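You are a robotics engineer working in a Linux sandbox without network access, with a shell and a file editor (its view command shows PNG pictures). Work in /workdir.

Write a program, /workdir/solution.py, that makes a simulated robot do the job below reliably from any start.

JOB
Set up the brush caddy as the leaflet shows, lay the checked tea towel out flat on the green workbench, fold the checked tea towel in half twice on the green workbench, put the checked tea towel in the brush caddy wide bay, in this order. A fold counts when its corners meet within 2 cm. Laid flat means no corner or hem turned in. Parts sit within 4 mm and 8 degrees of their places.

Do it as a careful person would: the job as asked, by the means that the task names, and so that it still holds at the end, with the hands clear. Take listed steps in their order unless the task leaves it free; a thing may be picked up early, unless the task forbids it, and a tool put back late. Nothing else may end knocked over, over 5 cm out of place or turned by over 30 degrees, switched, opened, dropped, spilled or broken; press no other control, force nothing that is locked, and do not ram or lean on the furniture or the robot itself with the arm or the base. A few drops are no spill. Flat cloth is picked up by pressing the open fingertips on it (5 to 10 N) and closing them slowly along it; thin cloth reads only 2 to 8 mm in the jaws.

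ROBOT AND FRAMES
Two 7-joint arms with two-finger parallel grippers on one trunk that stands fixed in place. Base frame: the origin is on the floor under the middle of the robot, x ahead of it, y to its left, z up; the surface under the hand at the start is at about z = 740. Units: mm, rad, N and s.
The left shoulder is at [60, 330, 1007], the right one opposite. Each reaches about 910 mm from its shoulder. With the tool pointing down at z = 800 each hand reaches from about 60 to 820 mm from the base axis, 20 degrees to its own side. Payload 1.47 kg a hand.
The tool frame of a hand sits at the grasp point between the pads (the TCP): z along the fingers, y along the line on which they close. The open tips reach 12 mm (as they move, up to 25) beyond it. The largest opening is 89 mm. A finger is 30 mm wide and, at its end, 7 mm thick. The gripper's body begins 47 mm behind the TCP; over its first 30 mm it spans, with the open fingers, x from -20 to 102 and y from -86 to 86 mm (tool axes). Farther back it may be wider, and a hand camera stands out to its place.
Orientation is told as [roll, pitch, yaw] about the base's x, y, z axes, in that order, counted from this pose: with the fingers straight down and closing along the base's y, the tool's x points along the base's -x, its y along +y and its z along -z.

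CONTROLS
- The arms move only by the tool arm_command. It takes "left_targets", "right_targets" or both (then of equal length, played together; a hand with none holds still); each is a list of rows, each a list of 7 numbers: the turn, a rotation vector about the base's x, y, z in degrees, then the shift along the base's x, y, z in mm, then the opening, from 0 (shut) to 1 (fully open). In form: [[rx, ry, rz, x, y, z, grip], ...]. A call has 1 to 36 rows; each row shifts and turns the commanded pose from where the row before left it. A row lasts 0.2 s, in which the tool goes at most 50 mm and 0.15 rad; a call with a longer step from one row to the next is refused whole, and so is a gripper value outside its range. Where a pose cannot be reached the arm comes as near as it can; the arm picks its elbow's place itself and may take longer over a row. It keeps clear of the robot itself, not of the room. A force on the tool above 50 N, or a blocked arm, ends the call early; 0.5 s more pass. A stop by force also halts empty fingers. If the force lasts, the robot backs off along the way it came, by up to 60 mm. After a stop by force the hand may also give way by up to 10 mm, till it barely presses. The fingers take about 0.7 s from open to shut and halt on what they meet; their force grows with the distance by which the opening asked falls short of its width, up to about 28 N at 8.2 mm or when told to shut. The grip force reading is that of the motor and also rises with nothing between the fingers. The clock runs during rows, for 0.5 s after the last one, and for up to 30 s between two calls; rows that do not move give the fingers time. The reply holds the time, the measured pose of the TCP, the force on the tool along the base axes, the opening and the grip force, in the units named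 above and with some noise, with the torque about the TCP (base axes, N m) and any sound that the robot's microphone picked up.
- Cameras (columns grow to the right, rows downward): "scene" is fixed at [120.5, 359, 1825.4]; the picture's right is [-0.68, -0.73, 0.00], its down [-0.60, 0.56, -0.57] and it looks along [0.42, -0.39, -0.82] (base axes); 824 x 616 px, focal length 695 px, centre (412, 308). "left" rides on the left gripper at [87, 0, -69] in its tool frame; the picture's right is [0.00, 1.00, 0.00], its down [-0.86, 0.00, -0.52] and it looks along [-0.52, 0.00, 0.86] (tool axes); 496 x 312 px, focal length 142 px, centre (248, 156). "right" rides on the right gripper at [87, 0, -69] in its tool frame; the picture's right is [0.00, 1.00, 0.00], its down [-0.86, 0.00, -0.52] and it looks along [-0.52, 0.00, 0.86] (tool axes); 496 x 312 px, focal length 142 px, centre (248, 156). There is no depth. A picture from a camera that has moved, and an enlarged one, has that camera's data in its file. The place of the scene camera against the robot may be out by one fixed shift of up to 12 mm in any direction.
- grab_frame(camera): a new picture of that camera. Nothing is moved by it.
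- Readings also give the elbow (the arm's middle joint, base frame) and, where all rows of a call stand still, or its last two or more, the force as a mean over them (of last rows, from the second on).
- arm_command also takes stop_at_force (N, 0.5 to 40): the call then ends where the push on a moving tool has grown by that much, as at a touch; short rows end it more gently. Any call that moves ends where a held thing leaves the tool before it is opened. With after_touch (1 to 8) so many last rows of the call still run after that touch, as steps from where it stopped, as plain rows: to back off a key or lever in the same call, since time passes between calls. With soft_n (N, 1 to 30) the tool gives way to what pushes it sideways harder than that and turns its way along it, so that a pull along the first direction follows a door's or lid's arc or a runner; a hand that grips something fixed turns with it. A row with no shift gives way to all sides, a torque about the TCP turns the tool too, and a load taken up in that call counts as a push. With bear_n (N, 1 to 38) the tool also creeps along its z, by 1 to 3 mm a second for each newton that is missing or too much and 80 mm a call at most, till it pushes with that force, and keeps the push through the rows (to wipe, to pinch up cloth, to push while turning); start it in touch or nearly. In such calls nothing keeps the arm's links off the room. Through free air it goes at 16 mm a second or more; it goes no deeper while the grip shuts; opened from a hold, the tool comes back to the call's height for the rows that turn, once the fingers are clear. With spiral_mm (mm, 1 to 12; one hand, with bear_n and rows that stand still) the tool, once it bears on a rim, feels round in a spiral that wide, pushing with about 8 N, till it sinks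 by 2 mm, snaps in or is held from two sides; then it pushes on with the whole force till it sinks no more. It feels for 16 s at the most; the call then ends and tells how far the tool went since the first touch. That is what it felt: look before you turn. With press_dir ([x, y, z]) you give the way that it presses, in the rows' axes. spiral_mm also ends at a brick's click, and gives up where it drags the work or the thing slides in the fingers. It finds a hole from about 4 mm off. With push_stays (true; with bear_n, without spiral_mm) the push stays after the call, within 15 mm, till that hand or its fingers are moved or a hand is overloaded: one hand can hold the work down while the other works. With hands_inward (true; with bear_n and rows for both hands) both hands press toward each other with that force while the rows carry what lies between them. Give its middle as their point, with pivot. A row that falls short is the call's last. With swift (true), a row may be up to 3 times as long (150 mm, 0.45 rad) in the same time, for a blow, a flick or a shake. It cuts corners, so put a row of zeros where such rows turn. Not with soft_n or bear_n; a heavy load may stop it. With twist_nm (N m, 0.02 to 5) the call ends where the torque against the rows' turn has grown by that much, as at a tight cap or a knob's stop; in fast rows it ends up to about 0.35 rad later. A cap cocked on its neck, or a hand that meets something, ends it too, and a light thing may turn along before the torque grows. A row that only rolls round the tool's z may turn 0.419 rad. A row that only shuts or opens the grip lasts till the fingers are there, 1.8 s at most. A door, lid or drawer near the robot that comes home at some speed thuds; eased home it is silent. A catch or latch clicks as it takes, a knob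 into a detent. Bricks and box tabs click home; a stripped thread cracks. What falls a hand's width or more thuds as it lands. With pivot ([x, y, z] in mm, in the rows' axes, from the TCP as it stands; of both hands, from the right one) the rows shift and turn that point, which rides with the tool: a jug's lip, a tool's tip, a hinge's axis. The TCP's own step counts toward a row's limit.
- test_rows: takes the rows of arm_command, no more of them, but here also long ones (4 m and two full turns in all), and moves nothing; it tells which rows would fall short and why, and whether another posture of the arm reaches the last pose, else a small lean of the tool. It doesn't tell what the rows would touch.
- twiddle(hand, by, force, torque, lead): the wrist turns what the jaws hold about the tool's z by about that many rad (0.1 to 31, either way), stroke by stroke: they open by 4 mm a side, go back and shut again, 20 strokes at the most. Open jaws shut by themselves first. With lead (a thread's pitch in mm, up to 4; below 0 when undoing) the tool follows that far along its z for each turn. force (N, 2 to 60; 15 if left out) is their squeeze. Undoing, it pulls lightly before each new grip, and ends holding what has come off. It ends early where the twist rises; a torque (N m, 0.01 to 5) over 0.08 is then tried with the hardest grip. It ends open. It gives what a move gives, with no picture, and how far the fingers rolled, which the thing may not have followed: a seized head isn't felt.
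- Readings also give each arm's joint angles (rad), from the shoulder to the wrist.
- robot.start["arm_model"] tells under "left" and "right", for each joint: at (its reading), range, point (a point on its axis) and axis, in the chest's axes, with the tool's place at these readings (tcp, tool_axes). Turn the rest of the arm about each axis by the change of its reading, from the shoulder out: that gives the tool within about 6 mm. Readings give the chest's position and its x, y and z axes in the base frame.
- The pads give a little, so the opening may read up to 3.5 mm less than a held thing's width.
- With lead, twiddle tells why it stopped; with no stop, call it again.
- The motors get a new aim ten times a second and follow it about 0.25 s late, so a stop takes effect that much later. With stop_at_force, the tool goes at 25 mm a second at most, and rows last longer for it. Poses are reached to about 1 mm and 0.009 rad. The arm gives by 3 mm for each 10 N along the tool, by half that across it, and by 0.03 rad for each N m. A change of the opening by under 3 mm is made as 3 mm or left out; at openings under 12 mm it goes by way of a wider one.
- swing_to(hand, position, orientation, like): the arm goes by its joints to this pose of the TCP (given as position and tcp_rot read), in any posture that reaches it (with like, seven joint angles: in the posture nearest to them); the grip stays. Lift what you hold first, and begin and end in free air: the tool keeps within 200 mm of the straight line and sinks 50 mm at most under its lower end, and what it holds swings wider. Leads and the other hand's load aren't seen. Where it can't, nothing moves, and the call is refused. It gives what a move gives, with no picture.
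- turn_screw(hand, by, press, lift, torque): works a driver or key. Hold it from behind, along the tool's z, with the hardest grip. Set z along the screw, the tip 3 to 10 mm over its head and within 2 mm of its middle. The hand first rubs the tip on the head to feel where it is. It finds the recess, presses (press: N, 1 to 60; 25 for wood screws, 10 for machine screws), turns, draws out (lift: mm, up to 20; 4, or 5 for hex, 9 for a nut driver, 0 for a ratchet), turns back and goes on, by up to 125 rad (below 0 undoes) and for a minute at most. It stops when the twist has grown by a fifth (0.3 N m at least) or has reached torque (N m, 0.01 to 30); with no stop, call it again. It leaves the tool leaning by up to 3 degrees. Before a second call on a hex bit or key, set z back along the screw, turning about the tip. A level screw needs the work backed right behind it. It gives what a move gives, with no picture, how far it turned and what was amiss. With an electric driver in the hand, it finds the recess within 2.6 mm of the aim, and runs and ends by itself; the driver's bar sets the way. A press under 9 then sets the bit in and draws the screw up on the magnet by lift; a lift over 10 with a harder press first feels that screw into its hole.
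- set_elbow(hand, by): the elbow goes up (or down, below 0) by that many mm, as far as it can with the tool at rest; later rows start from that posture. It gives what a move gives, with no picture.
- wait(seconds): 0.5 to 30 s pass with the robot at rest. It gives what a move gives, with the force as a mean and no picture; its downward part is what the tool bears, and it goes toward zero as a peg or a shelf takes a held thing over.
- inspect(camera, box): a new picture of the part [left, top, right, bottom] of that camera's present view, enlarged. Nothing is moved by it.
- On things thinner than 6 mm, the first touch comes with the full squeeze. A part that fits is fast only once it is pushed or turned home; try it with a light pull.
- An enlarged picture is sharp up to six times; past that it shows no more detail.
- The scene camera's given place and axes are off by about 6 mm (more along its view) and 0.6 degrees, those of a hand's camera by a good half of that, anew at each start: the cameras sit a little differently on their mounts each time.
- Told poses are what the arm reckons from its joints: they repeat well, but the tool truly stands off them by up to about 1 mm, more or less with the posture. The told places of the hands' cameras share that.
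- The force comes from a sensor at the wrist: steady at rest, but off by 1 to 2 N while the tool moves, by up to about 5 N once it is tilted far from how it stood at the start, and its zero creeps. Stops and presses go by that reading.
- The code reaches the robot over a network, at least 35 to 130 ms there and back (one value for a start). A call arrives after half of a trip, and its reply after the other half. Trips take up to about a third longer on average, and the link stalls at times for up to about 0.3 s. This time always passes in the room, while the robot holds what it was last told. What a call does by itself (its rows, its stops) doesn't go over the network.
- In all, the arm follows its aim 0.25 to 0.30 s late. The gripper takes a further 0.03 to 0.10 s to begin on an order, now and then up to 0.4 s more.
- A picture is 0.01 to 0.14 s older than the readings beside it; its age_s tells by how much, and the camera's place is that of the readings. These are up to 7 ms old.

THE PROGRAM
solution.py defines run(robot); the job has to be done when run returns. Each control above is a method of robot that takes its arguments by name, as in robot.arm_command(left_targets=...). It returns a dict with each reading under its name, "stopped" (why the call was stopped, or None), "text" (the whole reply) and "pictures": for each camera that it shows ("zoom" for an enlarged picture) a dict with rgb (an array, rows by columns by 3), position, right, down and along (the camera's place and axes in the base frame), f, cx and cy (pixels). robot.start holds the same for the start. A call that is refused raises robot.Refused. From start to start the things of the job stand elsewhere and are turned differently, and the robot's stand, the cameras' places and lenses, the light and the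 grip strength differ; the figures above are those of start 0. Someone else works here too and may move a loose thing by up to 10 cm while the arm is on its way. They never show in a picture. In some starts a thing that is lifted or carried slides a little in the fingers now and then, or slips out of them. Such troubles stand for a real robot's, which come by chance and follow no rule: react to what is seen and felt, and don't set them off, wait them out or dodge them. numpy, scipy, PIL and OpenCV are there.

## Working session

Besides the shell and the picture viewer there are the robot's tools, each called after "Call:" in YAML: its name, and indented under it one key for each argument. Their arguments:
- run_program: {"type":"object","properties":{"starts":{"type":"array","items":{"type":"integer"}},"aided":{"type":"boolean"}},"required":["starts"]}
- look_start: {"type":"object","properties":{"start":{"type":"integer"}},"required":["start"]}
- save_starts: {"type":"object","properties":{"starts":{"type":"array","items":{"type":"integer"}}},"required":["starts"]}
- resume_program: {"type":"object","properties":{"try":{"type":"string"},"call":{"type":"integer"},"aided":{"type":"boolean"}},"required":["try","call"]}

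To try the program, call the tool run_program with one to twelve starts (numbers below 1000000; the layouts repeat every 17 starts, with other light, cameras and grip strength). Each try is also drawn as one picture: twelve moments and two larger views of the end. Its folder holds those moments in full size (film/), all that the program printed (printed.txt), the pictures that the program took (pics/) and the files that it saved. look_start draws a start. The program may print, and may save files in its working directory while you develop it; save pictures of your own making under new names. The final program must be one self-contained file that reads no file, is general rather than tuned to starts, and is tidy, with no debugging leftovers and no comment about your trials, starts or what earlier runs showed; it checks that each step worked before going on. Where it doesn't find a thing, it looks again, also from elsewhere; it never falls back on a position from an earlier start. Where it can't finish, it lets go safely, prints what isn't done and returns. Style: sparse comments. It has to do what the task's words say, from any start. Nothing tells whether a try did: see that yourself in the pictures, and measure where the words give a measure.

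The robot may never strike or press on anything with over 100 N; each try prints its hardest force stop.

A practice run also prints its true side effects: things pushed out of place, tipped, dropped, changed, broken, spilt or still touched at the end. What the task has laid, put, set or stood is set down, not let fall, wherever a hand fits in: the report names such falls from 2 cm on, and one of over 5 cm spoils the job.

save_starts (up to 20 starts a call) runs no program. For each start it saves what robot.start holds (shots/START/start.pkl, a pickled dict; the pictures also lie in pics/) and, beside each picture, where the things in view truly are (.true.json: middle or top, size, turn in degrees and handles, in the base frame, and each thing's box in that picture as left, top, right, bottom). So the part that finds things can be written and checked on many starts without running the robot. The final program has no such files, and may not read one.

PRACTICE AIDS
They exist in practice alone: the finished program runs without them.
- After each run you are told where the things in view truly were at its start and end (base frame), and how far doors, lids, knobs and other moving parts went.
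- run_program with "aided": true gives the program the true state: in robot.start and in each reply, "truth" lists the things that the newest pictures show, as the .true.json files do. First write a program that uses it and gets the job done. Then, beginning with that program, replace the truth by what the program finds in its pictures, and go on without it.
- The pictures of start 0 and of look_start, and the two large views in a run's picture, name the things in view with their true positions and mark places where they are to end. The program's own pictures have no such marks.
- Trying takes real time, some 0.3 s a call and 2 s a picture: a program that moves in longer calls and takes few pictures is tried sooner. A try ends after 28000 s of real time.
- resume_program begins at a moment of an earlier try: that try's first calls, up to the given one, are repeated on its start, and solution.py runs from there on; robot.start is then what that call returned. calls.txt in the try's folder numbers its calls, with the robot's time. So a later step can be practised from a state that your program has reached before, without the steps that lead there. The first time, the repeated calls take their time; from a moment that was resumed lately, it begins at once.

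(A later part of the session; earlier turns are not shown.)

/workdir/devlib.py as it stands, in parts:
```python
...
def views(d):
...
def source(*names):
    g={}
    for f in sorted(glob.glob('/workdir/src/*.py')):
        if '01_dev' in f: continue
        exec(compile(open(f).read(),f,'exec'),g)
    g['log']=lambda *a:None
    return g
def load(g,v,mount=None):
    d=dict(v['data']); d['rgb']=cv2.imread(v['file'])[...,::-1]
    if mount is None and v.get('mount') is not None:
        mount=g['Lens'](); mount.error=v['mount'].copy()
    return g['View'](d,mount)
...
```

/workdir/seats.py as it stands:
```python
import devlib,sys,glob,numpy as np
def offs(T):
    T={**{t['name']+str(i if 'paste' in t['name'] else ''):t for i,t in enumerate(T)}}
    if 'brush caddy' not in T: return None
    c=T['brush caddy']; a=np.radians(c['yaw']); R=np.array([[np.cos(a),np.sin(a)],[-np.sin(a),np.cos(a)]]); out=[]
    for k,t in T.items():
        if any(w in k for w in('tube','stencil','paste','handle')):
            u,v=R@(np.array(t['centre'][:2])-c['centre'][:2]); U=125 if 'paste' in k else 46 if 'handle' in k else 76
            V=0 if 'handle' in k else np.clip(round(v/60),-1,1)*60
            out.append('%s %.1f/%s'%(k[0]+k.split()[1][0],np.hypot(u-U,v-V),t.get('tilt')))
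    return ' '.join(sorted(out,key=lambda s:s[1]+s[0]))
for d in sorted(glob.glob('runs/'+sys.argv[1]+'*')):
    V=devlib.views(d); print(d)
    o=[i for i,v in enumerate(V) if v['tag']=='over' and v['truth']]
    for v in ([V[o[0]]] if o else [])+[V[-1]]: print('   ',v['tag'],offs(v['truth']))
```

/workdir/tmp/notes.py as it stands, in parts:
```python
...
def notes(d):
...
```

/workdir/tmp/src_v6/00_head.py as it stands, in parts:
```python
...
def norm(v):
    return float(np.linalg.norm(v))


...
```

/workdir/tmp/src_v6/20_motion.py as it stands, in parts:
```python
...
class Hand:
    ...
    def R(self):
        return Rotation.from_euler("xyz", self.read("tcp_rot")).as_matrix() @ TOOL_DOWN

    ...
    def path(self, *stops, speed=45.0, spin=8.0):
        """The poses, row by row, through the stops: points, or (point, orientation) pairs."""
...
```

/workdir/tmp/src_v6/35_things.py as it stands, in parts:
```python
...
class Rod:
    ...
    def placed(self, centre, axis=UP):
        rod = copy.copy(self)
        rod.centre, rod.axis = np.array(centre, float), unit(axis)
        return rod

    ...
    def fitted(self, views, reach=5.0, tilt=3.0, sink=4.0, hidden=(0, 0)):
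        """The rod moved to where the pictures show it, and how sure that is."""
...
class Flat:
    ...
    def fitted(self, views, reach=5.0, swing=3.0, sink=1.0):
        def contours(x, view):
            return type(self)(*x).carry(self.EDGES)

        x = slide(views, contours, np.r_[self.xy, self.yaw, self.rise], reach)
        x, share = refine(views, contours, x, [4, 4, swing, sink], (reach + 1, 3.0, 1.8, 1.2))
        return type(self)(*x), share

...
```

```bash
cd /workdir && cat > tmp/br.py <<'EOF'
import sys; sys.path.insert(0,'/workdir')
import devlib,numpy as np
def rel(T,name):
    T={t['name']:t for t in T}
    if 'brush caddy' not in T or name not in T: return None
    c=T['brush caddy']; a=np.radians(c['yaw']); R=np.array([[np.cos(a),np.sin(a)],[-np.sin(a),np.cos(a)]]); t=T[name]
    u,v=R@(np.array(t['centre'][:2])-c['centre'][:2]); return (round(u-76,1),round(v-np.clip(round(v/60),-1,1)*60,1),round(t['centre'][2]-740,1),t.get('tilt'))
for spec in sys.argv[2].split():
    s,col=spec.split(':'); V=devlib.views('/workdir/runs/%s_start%s'%(sys.argv[1],s)); last=None; print(spec)
    for v in V:
        if not v['truth']: continue
        r=rel(v['truth'],col+' stencil brush')
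        if r and abs(r[0])<15 and (last is None or np.abs(np.array(r[:3])-last[:3]).max()>0.35): print('  ',round(v['clock']),v['tag'],[float(x) for x in r if x is not None],'tube',[float(x) for x in (rel(v['truth'],col+' tube') or ()) if x is not None]); last=np.array(r[:3])
EOF
python3 tmp/br.py 079 "7:red 8:yellow 8:red 14:blue 0:red 0:blue 4:yellow"; python3 seats.py 079 | grep -A1 runs | grep -v "^--" | cut -c1-170; grep -B1 SAVED runs/079_start0/log.txt | cut -c1-60; tail -3 runs/079_start0/log.txt | cut -c1-60
```

```text
7:red
   215 put [-0.0, -1.7, 166.0, 0.0] tube [-0.0, -0.7, 46.0, 0.0]
   224 check [0.0, -2.7, 88.0, 0.0] tube [-1.0, -0.7, 46.0, 0.0]
   305 check [1.0, -3.6, 88.0, 0.0] tube [-0.0, -0.7, 46.0, 0.0]
   356 check [0.0, -4.7, 88.0, 0.0] tube [-0.0, -0.7, 46.0, 0.0]
   399 over [-1.0, -4.7, 87.0, 0.0] tube [-1.0, -0.7, 45.0, 0.0]
8:yellow
   224 put [-2.8, -0.1, 165.0, 1.0] tube [0.2, -0.3, 45.0, 0.0]
   232 check [-3.9, -1.0, 87.0, 0.0] tube [0.2, -0.3, 45.0, 0.0]
   442 put [-3.8, -0.0, 87.0, 0.0] tube [0.2, 0.7, 45.0, 0.0]
   531 over [-3.9, -1.0, 87.0, 0.0] tube [0.2, -0.3, 45.0, 0.0]
8:red
   252 put [0.4, -0.2, 163.0, 0.0] tube [-0.6, 0.9, 45.0, 0.0]
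   261 check [1.1, -3.2, 87.0, 0.0] tube [-0.6, 0.9, 45.0, 0.0]
14:blue
   175 put [0.9, -1.5, 164.0, 0.0] tube [-0.0, -0.4, 45.0, 0.0]
   183 check [1.8, -2.6, 87.0, 0.0] tube [-0.0, -0.4, 45.0, 0.0]
   377 over [1.9, -2.2, 87.0, 0.0] tube [0.0, 0.9, 45.0, 0.0]
   804  [0.8, -2.5, 87.0, 0.0] tube [-1.0, 0.6, 45.0, 0.0]
0:red
   231 put [-1.0, 0.0, 164.0, 0.0] tube [-0.0, 0.1, 45.0, 0.0]
   240 check [0.0, -0.9, 87.0, 0.0] tube [-0.0, 0.1, 45.0, 0.0]
   406 over [-0.0, 0.1, 87.0, 0.0] tube [-0.1, 1.1, 45.0, 0.0]
   779  [0.0, -0.9, 87.0, 0.0] tube [-0.0, 0.1, 45.0, 0.0]
0:blue
   182 put [-0.7, -0.1, 164.0, 0.0] tube [0.2, 0.9, 45.0, 180.0]
   191 check [-0.8, 0.9, 87.0, 0.0] tube [0.2, 0.9, 45.0, 180.0]
   213 check [-0.7, -0.1, 87.0, 0.0] tube [0.2, -0.1, 45.0, 180.0]
   267 check [-1.7, -0.2, 87.0, 0.0] tube [0.2, -0.1, 45.0, 180.0]
   406 over [-1.8, 0.8, 87.0, 0.0] tube [0.2, 0.9, 45.0, 180.0]
   779  [-1.7, -0.2, 87.0, 0.0] tube [0.2, 0.9, 45.0, 180.0]
4:yellow
   180 put [1.1, -0.0, 166.0, 0.0] tube [1.1, -0.0, 45.0, 0.0]
   189 check [1.1, -0.0, 87.0, 0.0] tube [0.1, 0.0, 45.0, 0.0]
runs/079_start0
    over ch 0.6/0 bs 1.8/0 ps 1.8/0 ps 0.9/0 ps 1.7/0 rs 0.9/0 ys 0.9/0 bt 0.3/180 rt 0.1/0 yt 0.1/0
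runs/079_start1
    over ch 0.6/0 bs 1.5/0 ps 0.6/0 ps 0.6/0 ps 1.0/0 rs 1.0/0 ys 1.5/0 bt 0.3/180 rt 0.1/0 yt 0.1/0
runs/079_start10
    over ch 0.4/0 bs 0.7/0 ps 1.6/0 ps 1.1/0 ps 1.3/0 rs 1.6/0 ys 1.0/0 bt 0.3/0 rt 0.4/0 yt 0.4/180
runs/079_start13
    over ch 0.6/0 bs 0.3/0 ps 2.1/0 ps 0.6/0 ps 1.3/0 rs 1.1/0 ys 2.0/0 bt 0.3/0 rt 0.9/0 yt 1.0/0
runs/079_start14
    over ch 0.8/0 bs 3.2/0 ps 0.8/0 ps 1.0/0 ps 1.2/0 rs 0.4/0 ys 1.2/0 bt 0.6/0 rt 1.4/0 yt 0.4/0
runs/079_start15
    over ch 0.2/0 bs 1.9/0 ps 3.4/0 ps 2.9/0 ps 1.0/0 rs 2.1/0 ys 1.6/0 bt 0.9/0 rt 1.6/0 yt 0.7/0
runs/079_start2
    over ch 1.2/0 bs 1.8/0 ps 1.6/0 ps 0.7/0 ps 1.1/0 rs 1.6/0 ys 2.2/0 bt 0.6/180 rt 0.4/0 yt 0.4/0
runs/079_start3
    over ch 1.1/0 bs 0.7/0 ps 2.5/0 ps 2.6/0 ps 2.3/0 rs 1.1/0 ys 1.0/0 bt 1.3/0 rt 0.6/0 yt 0.7/0
runs/079_start4
    over ch 0.6/0 bs 1.0/0 ps 0.6/0 ps 0.8/0 ps 1.8/0 rs 1.2/0 ys 1.1/0 bt 0.1/0 rt 1.2/0 yt 0.1/0
runs/079_start6
    over ch 0.9/0 bs 0.6/0 ps 2.4/0 ps 1.6/0 ps 1.4/0 rs 0.6/0 ys 0.4/0 bt 1.3/0 rt 0.4/0 yt 0.4/0
runs/079_start7
    over ch 1.2/0 bs 1.2/0 ps 1.3/0 ps 0.8/0 ps 1.3/0 rs 4.7/0 ys 1.2/0 bt 0.3/0 rt 0.7/0 yt 1.0/0
runs/079_start8
    over ch 0.8/0 bs 2.1/0 ps 1.9/0 ps 0.8/0 ps 1.7/0 rs 3.4/0 ys 4.0/0 bt 1.1/180 rt 0.9/0 yt 0.4/0
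ROOM board 0.96 [580.2, -50.3] -89.33 [1.1, -1.5]
SAVED at clock 407.2
   . 824.8 rt1406 r 0 [309.4, -4.1, 983.6] y180 l13 j3 0.4 F
TOWEL [[283, -62, 754], [296, -66, 760], [296, -78, 749], [2
SAY stowed 0.25 [15, 21, 7, 16, 17, 17] [14, 20, 9, 9]
```

```bash
cd /workdir && grep -n -A22 "MOVE red brush" runs/079_start7/log.txt | cut -c1-220 | head -40
```

```text
147:MOVE red brush right 0.96 61
148-   . 196.2 rt227 l 1 [371.2, -175.3, 964.4] y120 l0 j3 0.4 F [0.3, -0.8, -0.5] g 28.8 0.1  
149-   . 199.7 rt229 l 14 [359.9, 440.7, 1098.0] y-160 l0 j3 -0.3 F [0.1, -0.5, -0.4] g 28.8 0.1  
150-CARRY 850.0 14.71
151-   . 203.6 rt232 r 12 [595.2, -16.9, 914.4] y-165 l0 j3 0.5 F [-0.1, 0.0, 0.1] g 28.8 0.0  
152-   . 205.3 rt233 r 1 [596.2, -15.0, 911.3] y-165 l0 j3 0.5 F [0.1, -0.3, 0.4] g 28.8 0.1  
153-PICK red brush 0.54 [2.8, 2.6, 0.0] [-1.1, -0.5, 100.0] miss [0.6, -0.1, 0.0] tilt 0 yaw -88.0
154-   . 206.3 rt234 r 1 [597.5, -13.6, 898.0] y-165 l0 j3 0.5 F [0.0, -0.3, 0.3] g 28.8 0.1  
155-   . 208.2 rt236 r 1 [598.7, -13.5, 864.7] y-165 l0 j3 0.5 F [0.2, -0.2, 0.0] g 28.8 0.1 {'stop_at_force': 4} 
156-   . 209.7 rt237 r 2 [598.6, -13.5, 864.9] y-165 l0 j3 0.5 F [0.0, -0.3, 0.5] g 16.8 19.3  
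157-   . 210.9 rt239 r 3 [597.2, -14.0, 912.9] y-165 l0 j3 0.6 F [0.3, -1.0, -0.5] g 16.8 19.3  
158-CARRY 970.0 23.0
159-   . 212.3 rt240 r 2 [597.3, -13.3, 968.9] y-165 l0 j3 0.6 F [0.0, 0.1, -0.4] g 16.8 19.1  
160-   . 214.3 rt243 r 6 [431.6, -177.5, 971.1] y-165 l0 j3 0.5 F [0.4, 0.2, -0.5] g 16.8 19.2  
161-   . 215.2 rt244 r 1 [431.7, -176.8, 960.2] y-165 l0 j3 0.5 F [-0.3, -0.5, 0.1] g 16.8 19.3  
162-PUT red brush 0.83 [0.3, 0.4] -0.3 miss [0.7, 0.3, 0.2] tilt 0 yaw -88.0
163-   . 216.1 rt245 r 1 [432.4, -176.9, 953.7] y-165 l0 j3 0.5 F [0.1, -0.3, 0.1] g 16.8 19.0  
164-   . 218.0 rt247 r 6 [432.3, -177.0, 939.0] y-165 l0 j3 0.5 F [0.3, 0.0, 0.5] g 16.8 19.8 {'stop_at_force': 7} 
165-   . 221.3 rt251 r 2 [432.0, -177.0, 881.2] y-165 l0 j3 0.5 F [0.3, -0.6, 0.7] g 16.8 20.1 {'stop_at_force': 7} stopped in row 2 (right hand): the force on the tool changed by as much as was asked; the commanded pose
166-SHORT [0.2, -0.1, -1.9]
167-   . 223.0 rt252 r 3 [432.8, -177.2, 881.2] y-165 l0 j3 0.5 F [0.2, -0.2, 0.2] g 28.8 0.0  
168-   . 224.0 rt253 r 2 [431.5, -177.0, 929.2] y-165 l0 j3 0.5 F [0.4, -0.4, 0.1] g 28.8 0.1  
169-CHECK red brush 0.54 [0.1, -0.2, 1.9] [1.0, 0.7, 100.0] miss [1.8, 0.1, 0.9] tilt 0 yaw -88.0
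```

```bash
cd /workdir && cat > tmp/br2.py <<'EOF'
import sys,glob,pickle; sys.path.insert(0,'/workdir')
import devlib,numpy as np
g=devlib.source()
E=[]
for d in sorted(glob.glob('/workdir/runs/07[79]_*')):
    V=devlib.views(d); o=[v for v in V if v['tag']=='over' and 'file' in v][-2:]
    if len(o)<2: continue
    N=[]
    with open(d+'/notes.pkl','rb') as f:
        while True:
            try: N.append(pickle.load(f))
            except Exception: break
    seats=[n['seat'] for n in N if n['kind']=='check' and n['n']==o[-1]['n'] and 'brush' in n['seat'].get('name','')]
    views=[devlib.load(g,v) for v in o]
    import json
    for v in views: v.lens.cast=g['bench_cast']([devlib.load(g,w) for w in V if w['tag']=='wide' and w['camera']=='right'][:4])
    T={t['name']:t for t in o[-1]['truth']}; c=T['brush caddy']; a=np.radians(c['yaw']); R=np.array([[np.cos(a),-np.sin(a)],[np.sin(a),np.cos(a)]]); out=[]
    for s,b,vv in zip(seats,g['BRUSHES'],(-60,0,60)):
        seat=b.placed(s['centre']); t=T[b.name.replace(' ',' stencil ')]; true=np.array(t['centre'][:2])-c['centre'][:2]-R@[76,vv]
        a1=seat.fitted(views,3,4,4,(61,0))[0]; a2=seat.fitted(views,3,.3,.3,(61,0))[0]
        out.append('%s head %s fix %s'%(true.round(1),(a1.head-seat.head)[:2].round(1),(a2.head-seat.head)[:2].round(1))); E.append([np.linalg.norm((x-true)) for x in((a1.centre-seat.centre)[:2],(a1.head-seat.head)[:2],(a2.head-seat.head)[:2])])
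    print(d[-8:],' | '.join(o for o in out))
print(np.mean(E,0),np.max(E,0))
EOF
python3 tmp/br2.py | tail -13
```

```text
7_start8 
9_start0 
9_start1 
_start10 
_start13 
_start14 
_start15 
9_start2 
9_start3 
9_start4 
9_start6 
9_start7 
9_start8 
numpy/_core/fromnumeric.py:3860: RuntimeWarning: Mean of empty slice.
  return _methods._mean(a, axis=axis, dtype=dtype,
numpy/_core/_methods.py:144: RuntimeWarning: invalid value encountered in scalar divide
  ret = ret.dtype.type(ret / rcount)
Traceback (most recent call last):
  File "/workdir/tmp/br2.py", line 23, in <module>
    print(np.mean(E,0),np.max(E,0))
                       ~~~~~~^^^^^
ValueError: zero-size array to reduction operation maximum which has no identity
```

```bash
cd /workdir && python3 - <<'EOF'
import pickle
N=[]
with open('runs/079_start7/notes.pkl','rb') as f:
    while True:
        try: N.append(pickle.load(f))
        except Exception as e: print(repr(e)); break
print(len(N)); print([(n['n'],n['kind'],n.get('seat',{}).get('name')) for n in N][-12:])
import devlib
V=devlib.views('runs/079_start7'); print([(v['n'],'file' in v) for v in V if v['tag']=='over'], len(V))
import glob; print(len(glob.glob('runs/079_start7/pics/*.png')))
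EOF
```

```text
EOFError('Ran out of input')
50
[(53, 'check', 'paste stick'), (53, 'check', None), (55, 'check', 'blue tube'), (55, 'check', 'yellow tube'), (55, 'check', 'red tube'), (55, 'check', 'blue brush'), (55, 'check', 'yellow brush'), (55, 'check', 'red brush'), (55, 'check', 'paste stick'), (55, 'check', 'paste stick'), (55, 'check', 'paste stick'), (55, 'check', None)]
[(52, True), (53, True), (54, True), (55, True), (56, True), (57, True), (58, True), (59, True), (60, True), (61, True), (62, True), (63, True), (64, True), (65, True), (66, True), (67, True), (68, True), (69, True), (70, True), (71, True), (72, True), (73, True), (74, True), (75, True), (76, True), (77, True), (78, True), (79, True), (80, True), (81, True), (82, True), (83, True), (84, True), (85, True), (86, True), (87, True), (88, True), (89, True), (90, True), (91, True), (92, True), (93, True), (94, True), (95, True), (96, True), (97, True), (98, True), (99, True), (100, True), (101, True), (102, True), (103, True), (104, True), (105, True), (106, True), (107, True)] 107
110
```

```bash
cd /workdir && sed -i "s/o=\[v for v in V if v\['tag'\]=='over' and 'file' in v\]\[-2:\]/o=[v for v in V if v['tag']=='over' and 'file' in v]/; s/^    seats=\[n\['seat'\].*/    last=max(n['n'] for n in N); o=[v for v in o if last-2<v['n']<=last]; seats=[n['seat'] for n in N if n['kind']=='check' and n['n']==last and 'brush' in (n['seat'].get('name') or '')]/" tmp/br2.py && python3 tmp/br2.py | tail -13
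```

```text
9_start0 [-0.1  1.8] head [-0.5  1.3] fix [-0.4  1.1] | [-0.   0.9] head [-0.1  1.7] fix [0.  1.1] | [-0.9  0. ] head [ 0.  -0.1] fix [-0.4  0.1]
9_start1 [ 0.9 -1.2] head [-0.2 -0.5] fix [-0.1 -0.5] | [-1.  -1.1] head [-1.8 -1.6] fix [-1.7 -0.9] | [ 0.1 -1. ] head [-0.2 -1.3] fix [-0.6 -1.3]
_start10 [-0.7  0. ] head [-1.9  0.4] fix [-1.6  0.4] | [0.3 1. ] head [-0.3  0.4] fix [-0.3  0.5] | [1.4 0.9] head [0.1 0.5] fix [-0.   0.3]
_start13 [0.1 0.2] head [ 0.  -0.6] fix [-0.  -0.3] | [-2.   0.1] head [-2.4  0.1] fix [-2.3  0.1] | [-1.1 -0. ] head [-1.2 -0.7] fix [-1.1 -0.5]
_start14 [-2.4 -2. ] head [-2.4 -1.9] fix [-2.2 -2. ] | [-0.3 -1.2] head [ 0.3 -0.9] fix [ 0.3 -0.8] | [-0.2 -0.4] head [-0.3  0.5] fix [-0.3  0.5]
_start15 [-1.9 -0.1] head [-2.2 -0.5] fix [-1.6 -0.8] | [-1.6 -0.3] head [-0.7 -0. ] fix [-0.6 -0. ] | [-1.4 -1.5] head [ 0.2 -0.3] fix [-0.  -0.5]
9_start2 [-0.8  1.6] head [-0.1  1.9] fix [-0.4  2. ] | [ 0.3 -2.2] head [ 1.1 -1. ] fix [ 1.2 -1.3] | [-1.6  0. ] head [-1.1  0.2] fix [-1.6  0.2]
9_start3 [-0.7  0. ] head [ 0.3 -0.8] fix [ 0.6 -1.1] | [0.3 1. ] head [0.8 0.2] fix [0.9 0.2] | [-0.6  0.9] head [0.6 0.9] fix [0.5 0.7]
9_start4 [-0.1 -1. ] head [-1.2 -1.7] fix [-0.7 -2. ] | [ 0.  -1.1] head [-0.5 -1.4] fix [-0.5 -1.6] | [-0.9  0.8] head [-0.6  0.9] fix [-0.6  0.9]
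9_start6 [0.2 0.6] head [-0.5  0. ] fix [-0.4  0.1] | [ 0.3 -0.2] head [-0.2  0.2] fix [-0.1 -0.1] | [-0.6  0. ] head [-1.3 -0.9] fix [-1.5 -1. ]
9_start7 [-0.7  0.9] head [-0.6  0.6] fix [-0.5  0.6] | [-0.7  1. ] head [-1.8  1.1] fix [-1.6  1. ] | [-4.7  0. ] head [-4.9  0.2] fix [-5.   0.1]
9_start8 [0.6 2. ] head [-0.2  2.4] fix [0.1 2.3] | [-0.3  3.8] head [-0.8  3.6] fix [-0.6  3.4] | [-3.2 -1.4] head [-2.3  0.1] fix [-2.6 -0.1]
[0.95561594 0.869328   0.80849839] [2.49586148 2.08208698 1.84622625]
```

```bash
cd /workdir && for d in runs/0[5-8]*; do awk -v d=$d '/^MARK fold1/{f=1} /^MARK spin/{f=0} f&&/^(PINCH|SAY|SPAN)/{printf "%s | ", $0; p=1} END{if(p) print d}' $d/log.txt; done | cut -c1-260; awk '/^MARK fold1/{f=1} /^MARK spin/{f=0} f&&/^(SPY|TOWEL)/' runs/079_start13/log.txt; grep TOWEL runs/079_start13/log.txt | sed -n 7p
```

```text
PINCH right [455.7, -493.4, 742.9] -94.82 0.32 2.4 27.9 | PINCH left [476.4, -241.7, 742.8] 85.83 0.31 7.2 2.6 | SPAN 255.03 | SAY fold1 305 160 0.52 [296, 302, 28, 6, 270, 276] [11, 1, 2, 3] | runs/076_start8
PINCH right [472.9, -536.8, 742.9] -90.87 0.57 2.4 19.3 | PINCH left [476.1, -269.2, 744.2] 89.22 6.42 2.4 19.1 | SPAN 273.11 | SAY fold1 321 150 0.51 [20, 322, 316, 302, 296, 6] [1, 2, 2, 1] | runs/077_start14
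PINCH right [445.6, -542.8, 742.5] -93.68 0.11 2.4 24.3 | PINCH left [464.8, -265.9, 743.5] 86.3 3.12 2.4 18.1 | SPAN 281.83 | SAY fold1 320 150 0.52 [9, 319, 319, 314, 314, 6] [2, 10, 7, 1] | runs/079_start0
PINCH right [472.1, -532.1, 743.0] -98.49 0.11 2.4 27.9 | PINCH left [510.3, -266.3, 745.9] 81.59 11.99 6.8 4.5 | SPAN 268.52 | SAY fold1 324 158 0.52 [31, 303, 311, 316, 324, 11] [1, 3, 8, 1] | runs/079_start13
PINCH right [507.3, -532.1, 742.8] -89.38 0.46 2.4 23.1 | PINCH left [504.3, -267.5, 744.9] 90.42 9.28 2.4 15.2 | SPAN 267.33 | SAY fold1 321 151 0.52 [3, 320, 315, 317, 312, 5] [1, 2, 5, 4] | runs/079_start14
SPY halves 92 [[468, -248, 768], [460, -239, 796], [456, -546, 786], [462, -556, 788]] 0.09 [30, 299, 309, 307, 317, 12] 2.0 2.4
SPY drawn 93 [[273, -244, 649], [277, -234, 678], [263, -547, 670], [268, -553, 666]] 0.12 [31, 304, 310, 313, 319, 9] 2.0 2.4
SPY drawn 94 [[331, -241, 741], [359, -228, 742], [344, -544, 748], [346, -552, 741]] 0.5 [31, 303, 311, 316, 324, 11] 2.0 2.4
TOWEL [[331, -241, 741], [359, -228, 743], [344, -544, 748], [346, -552, 741]] 0.52 754.0 [31.0, 316.0, 11.0, 311.0]
TOWEL [[660, -268, 750], [372, -213, 741], [324, -526, 745], [616, -570, 741]] 0.99 750.0 [293.0, 317.0, 295.0, 305.0]awk: fatal: cannot open file `runs/050_start0/log.txt' for reading: No such file or directory
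awk: fatal: cannot open file `runs/051_start1/log.txt' for reading: No such file or directory
```

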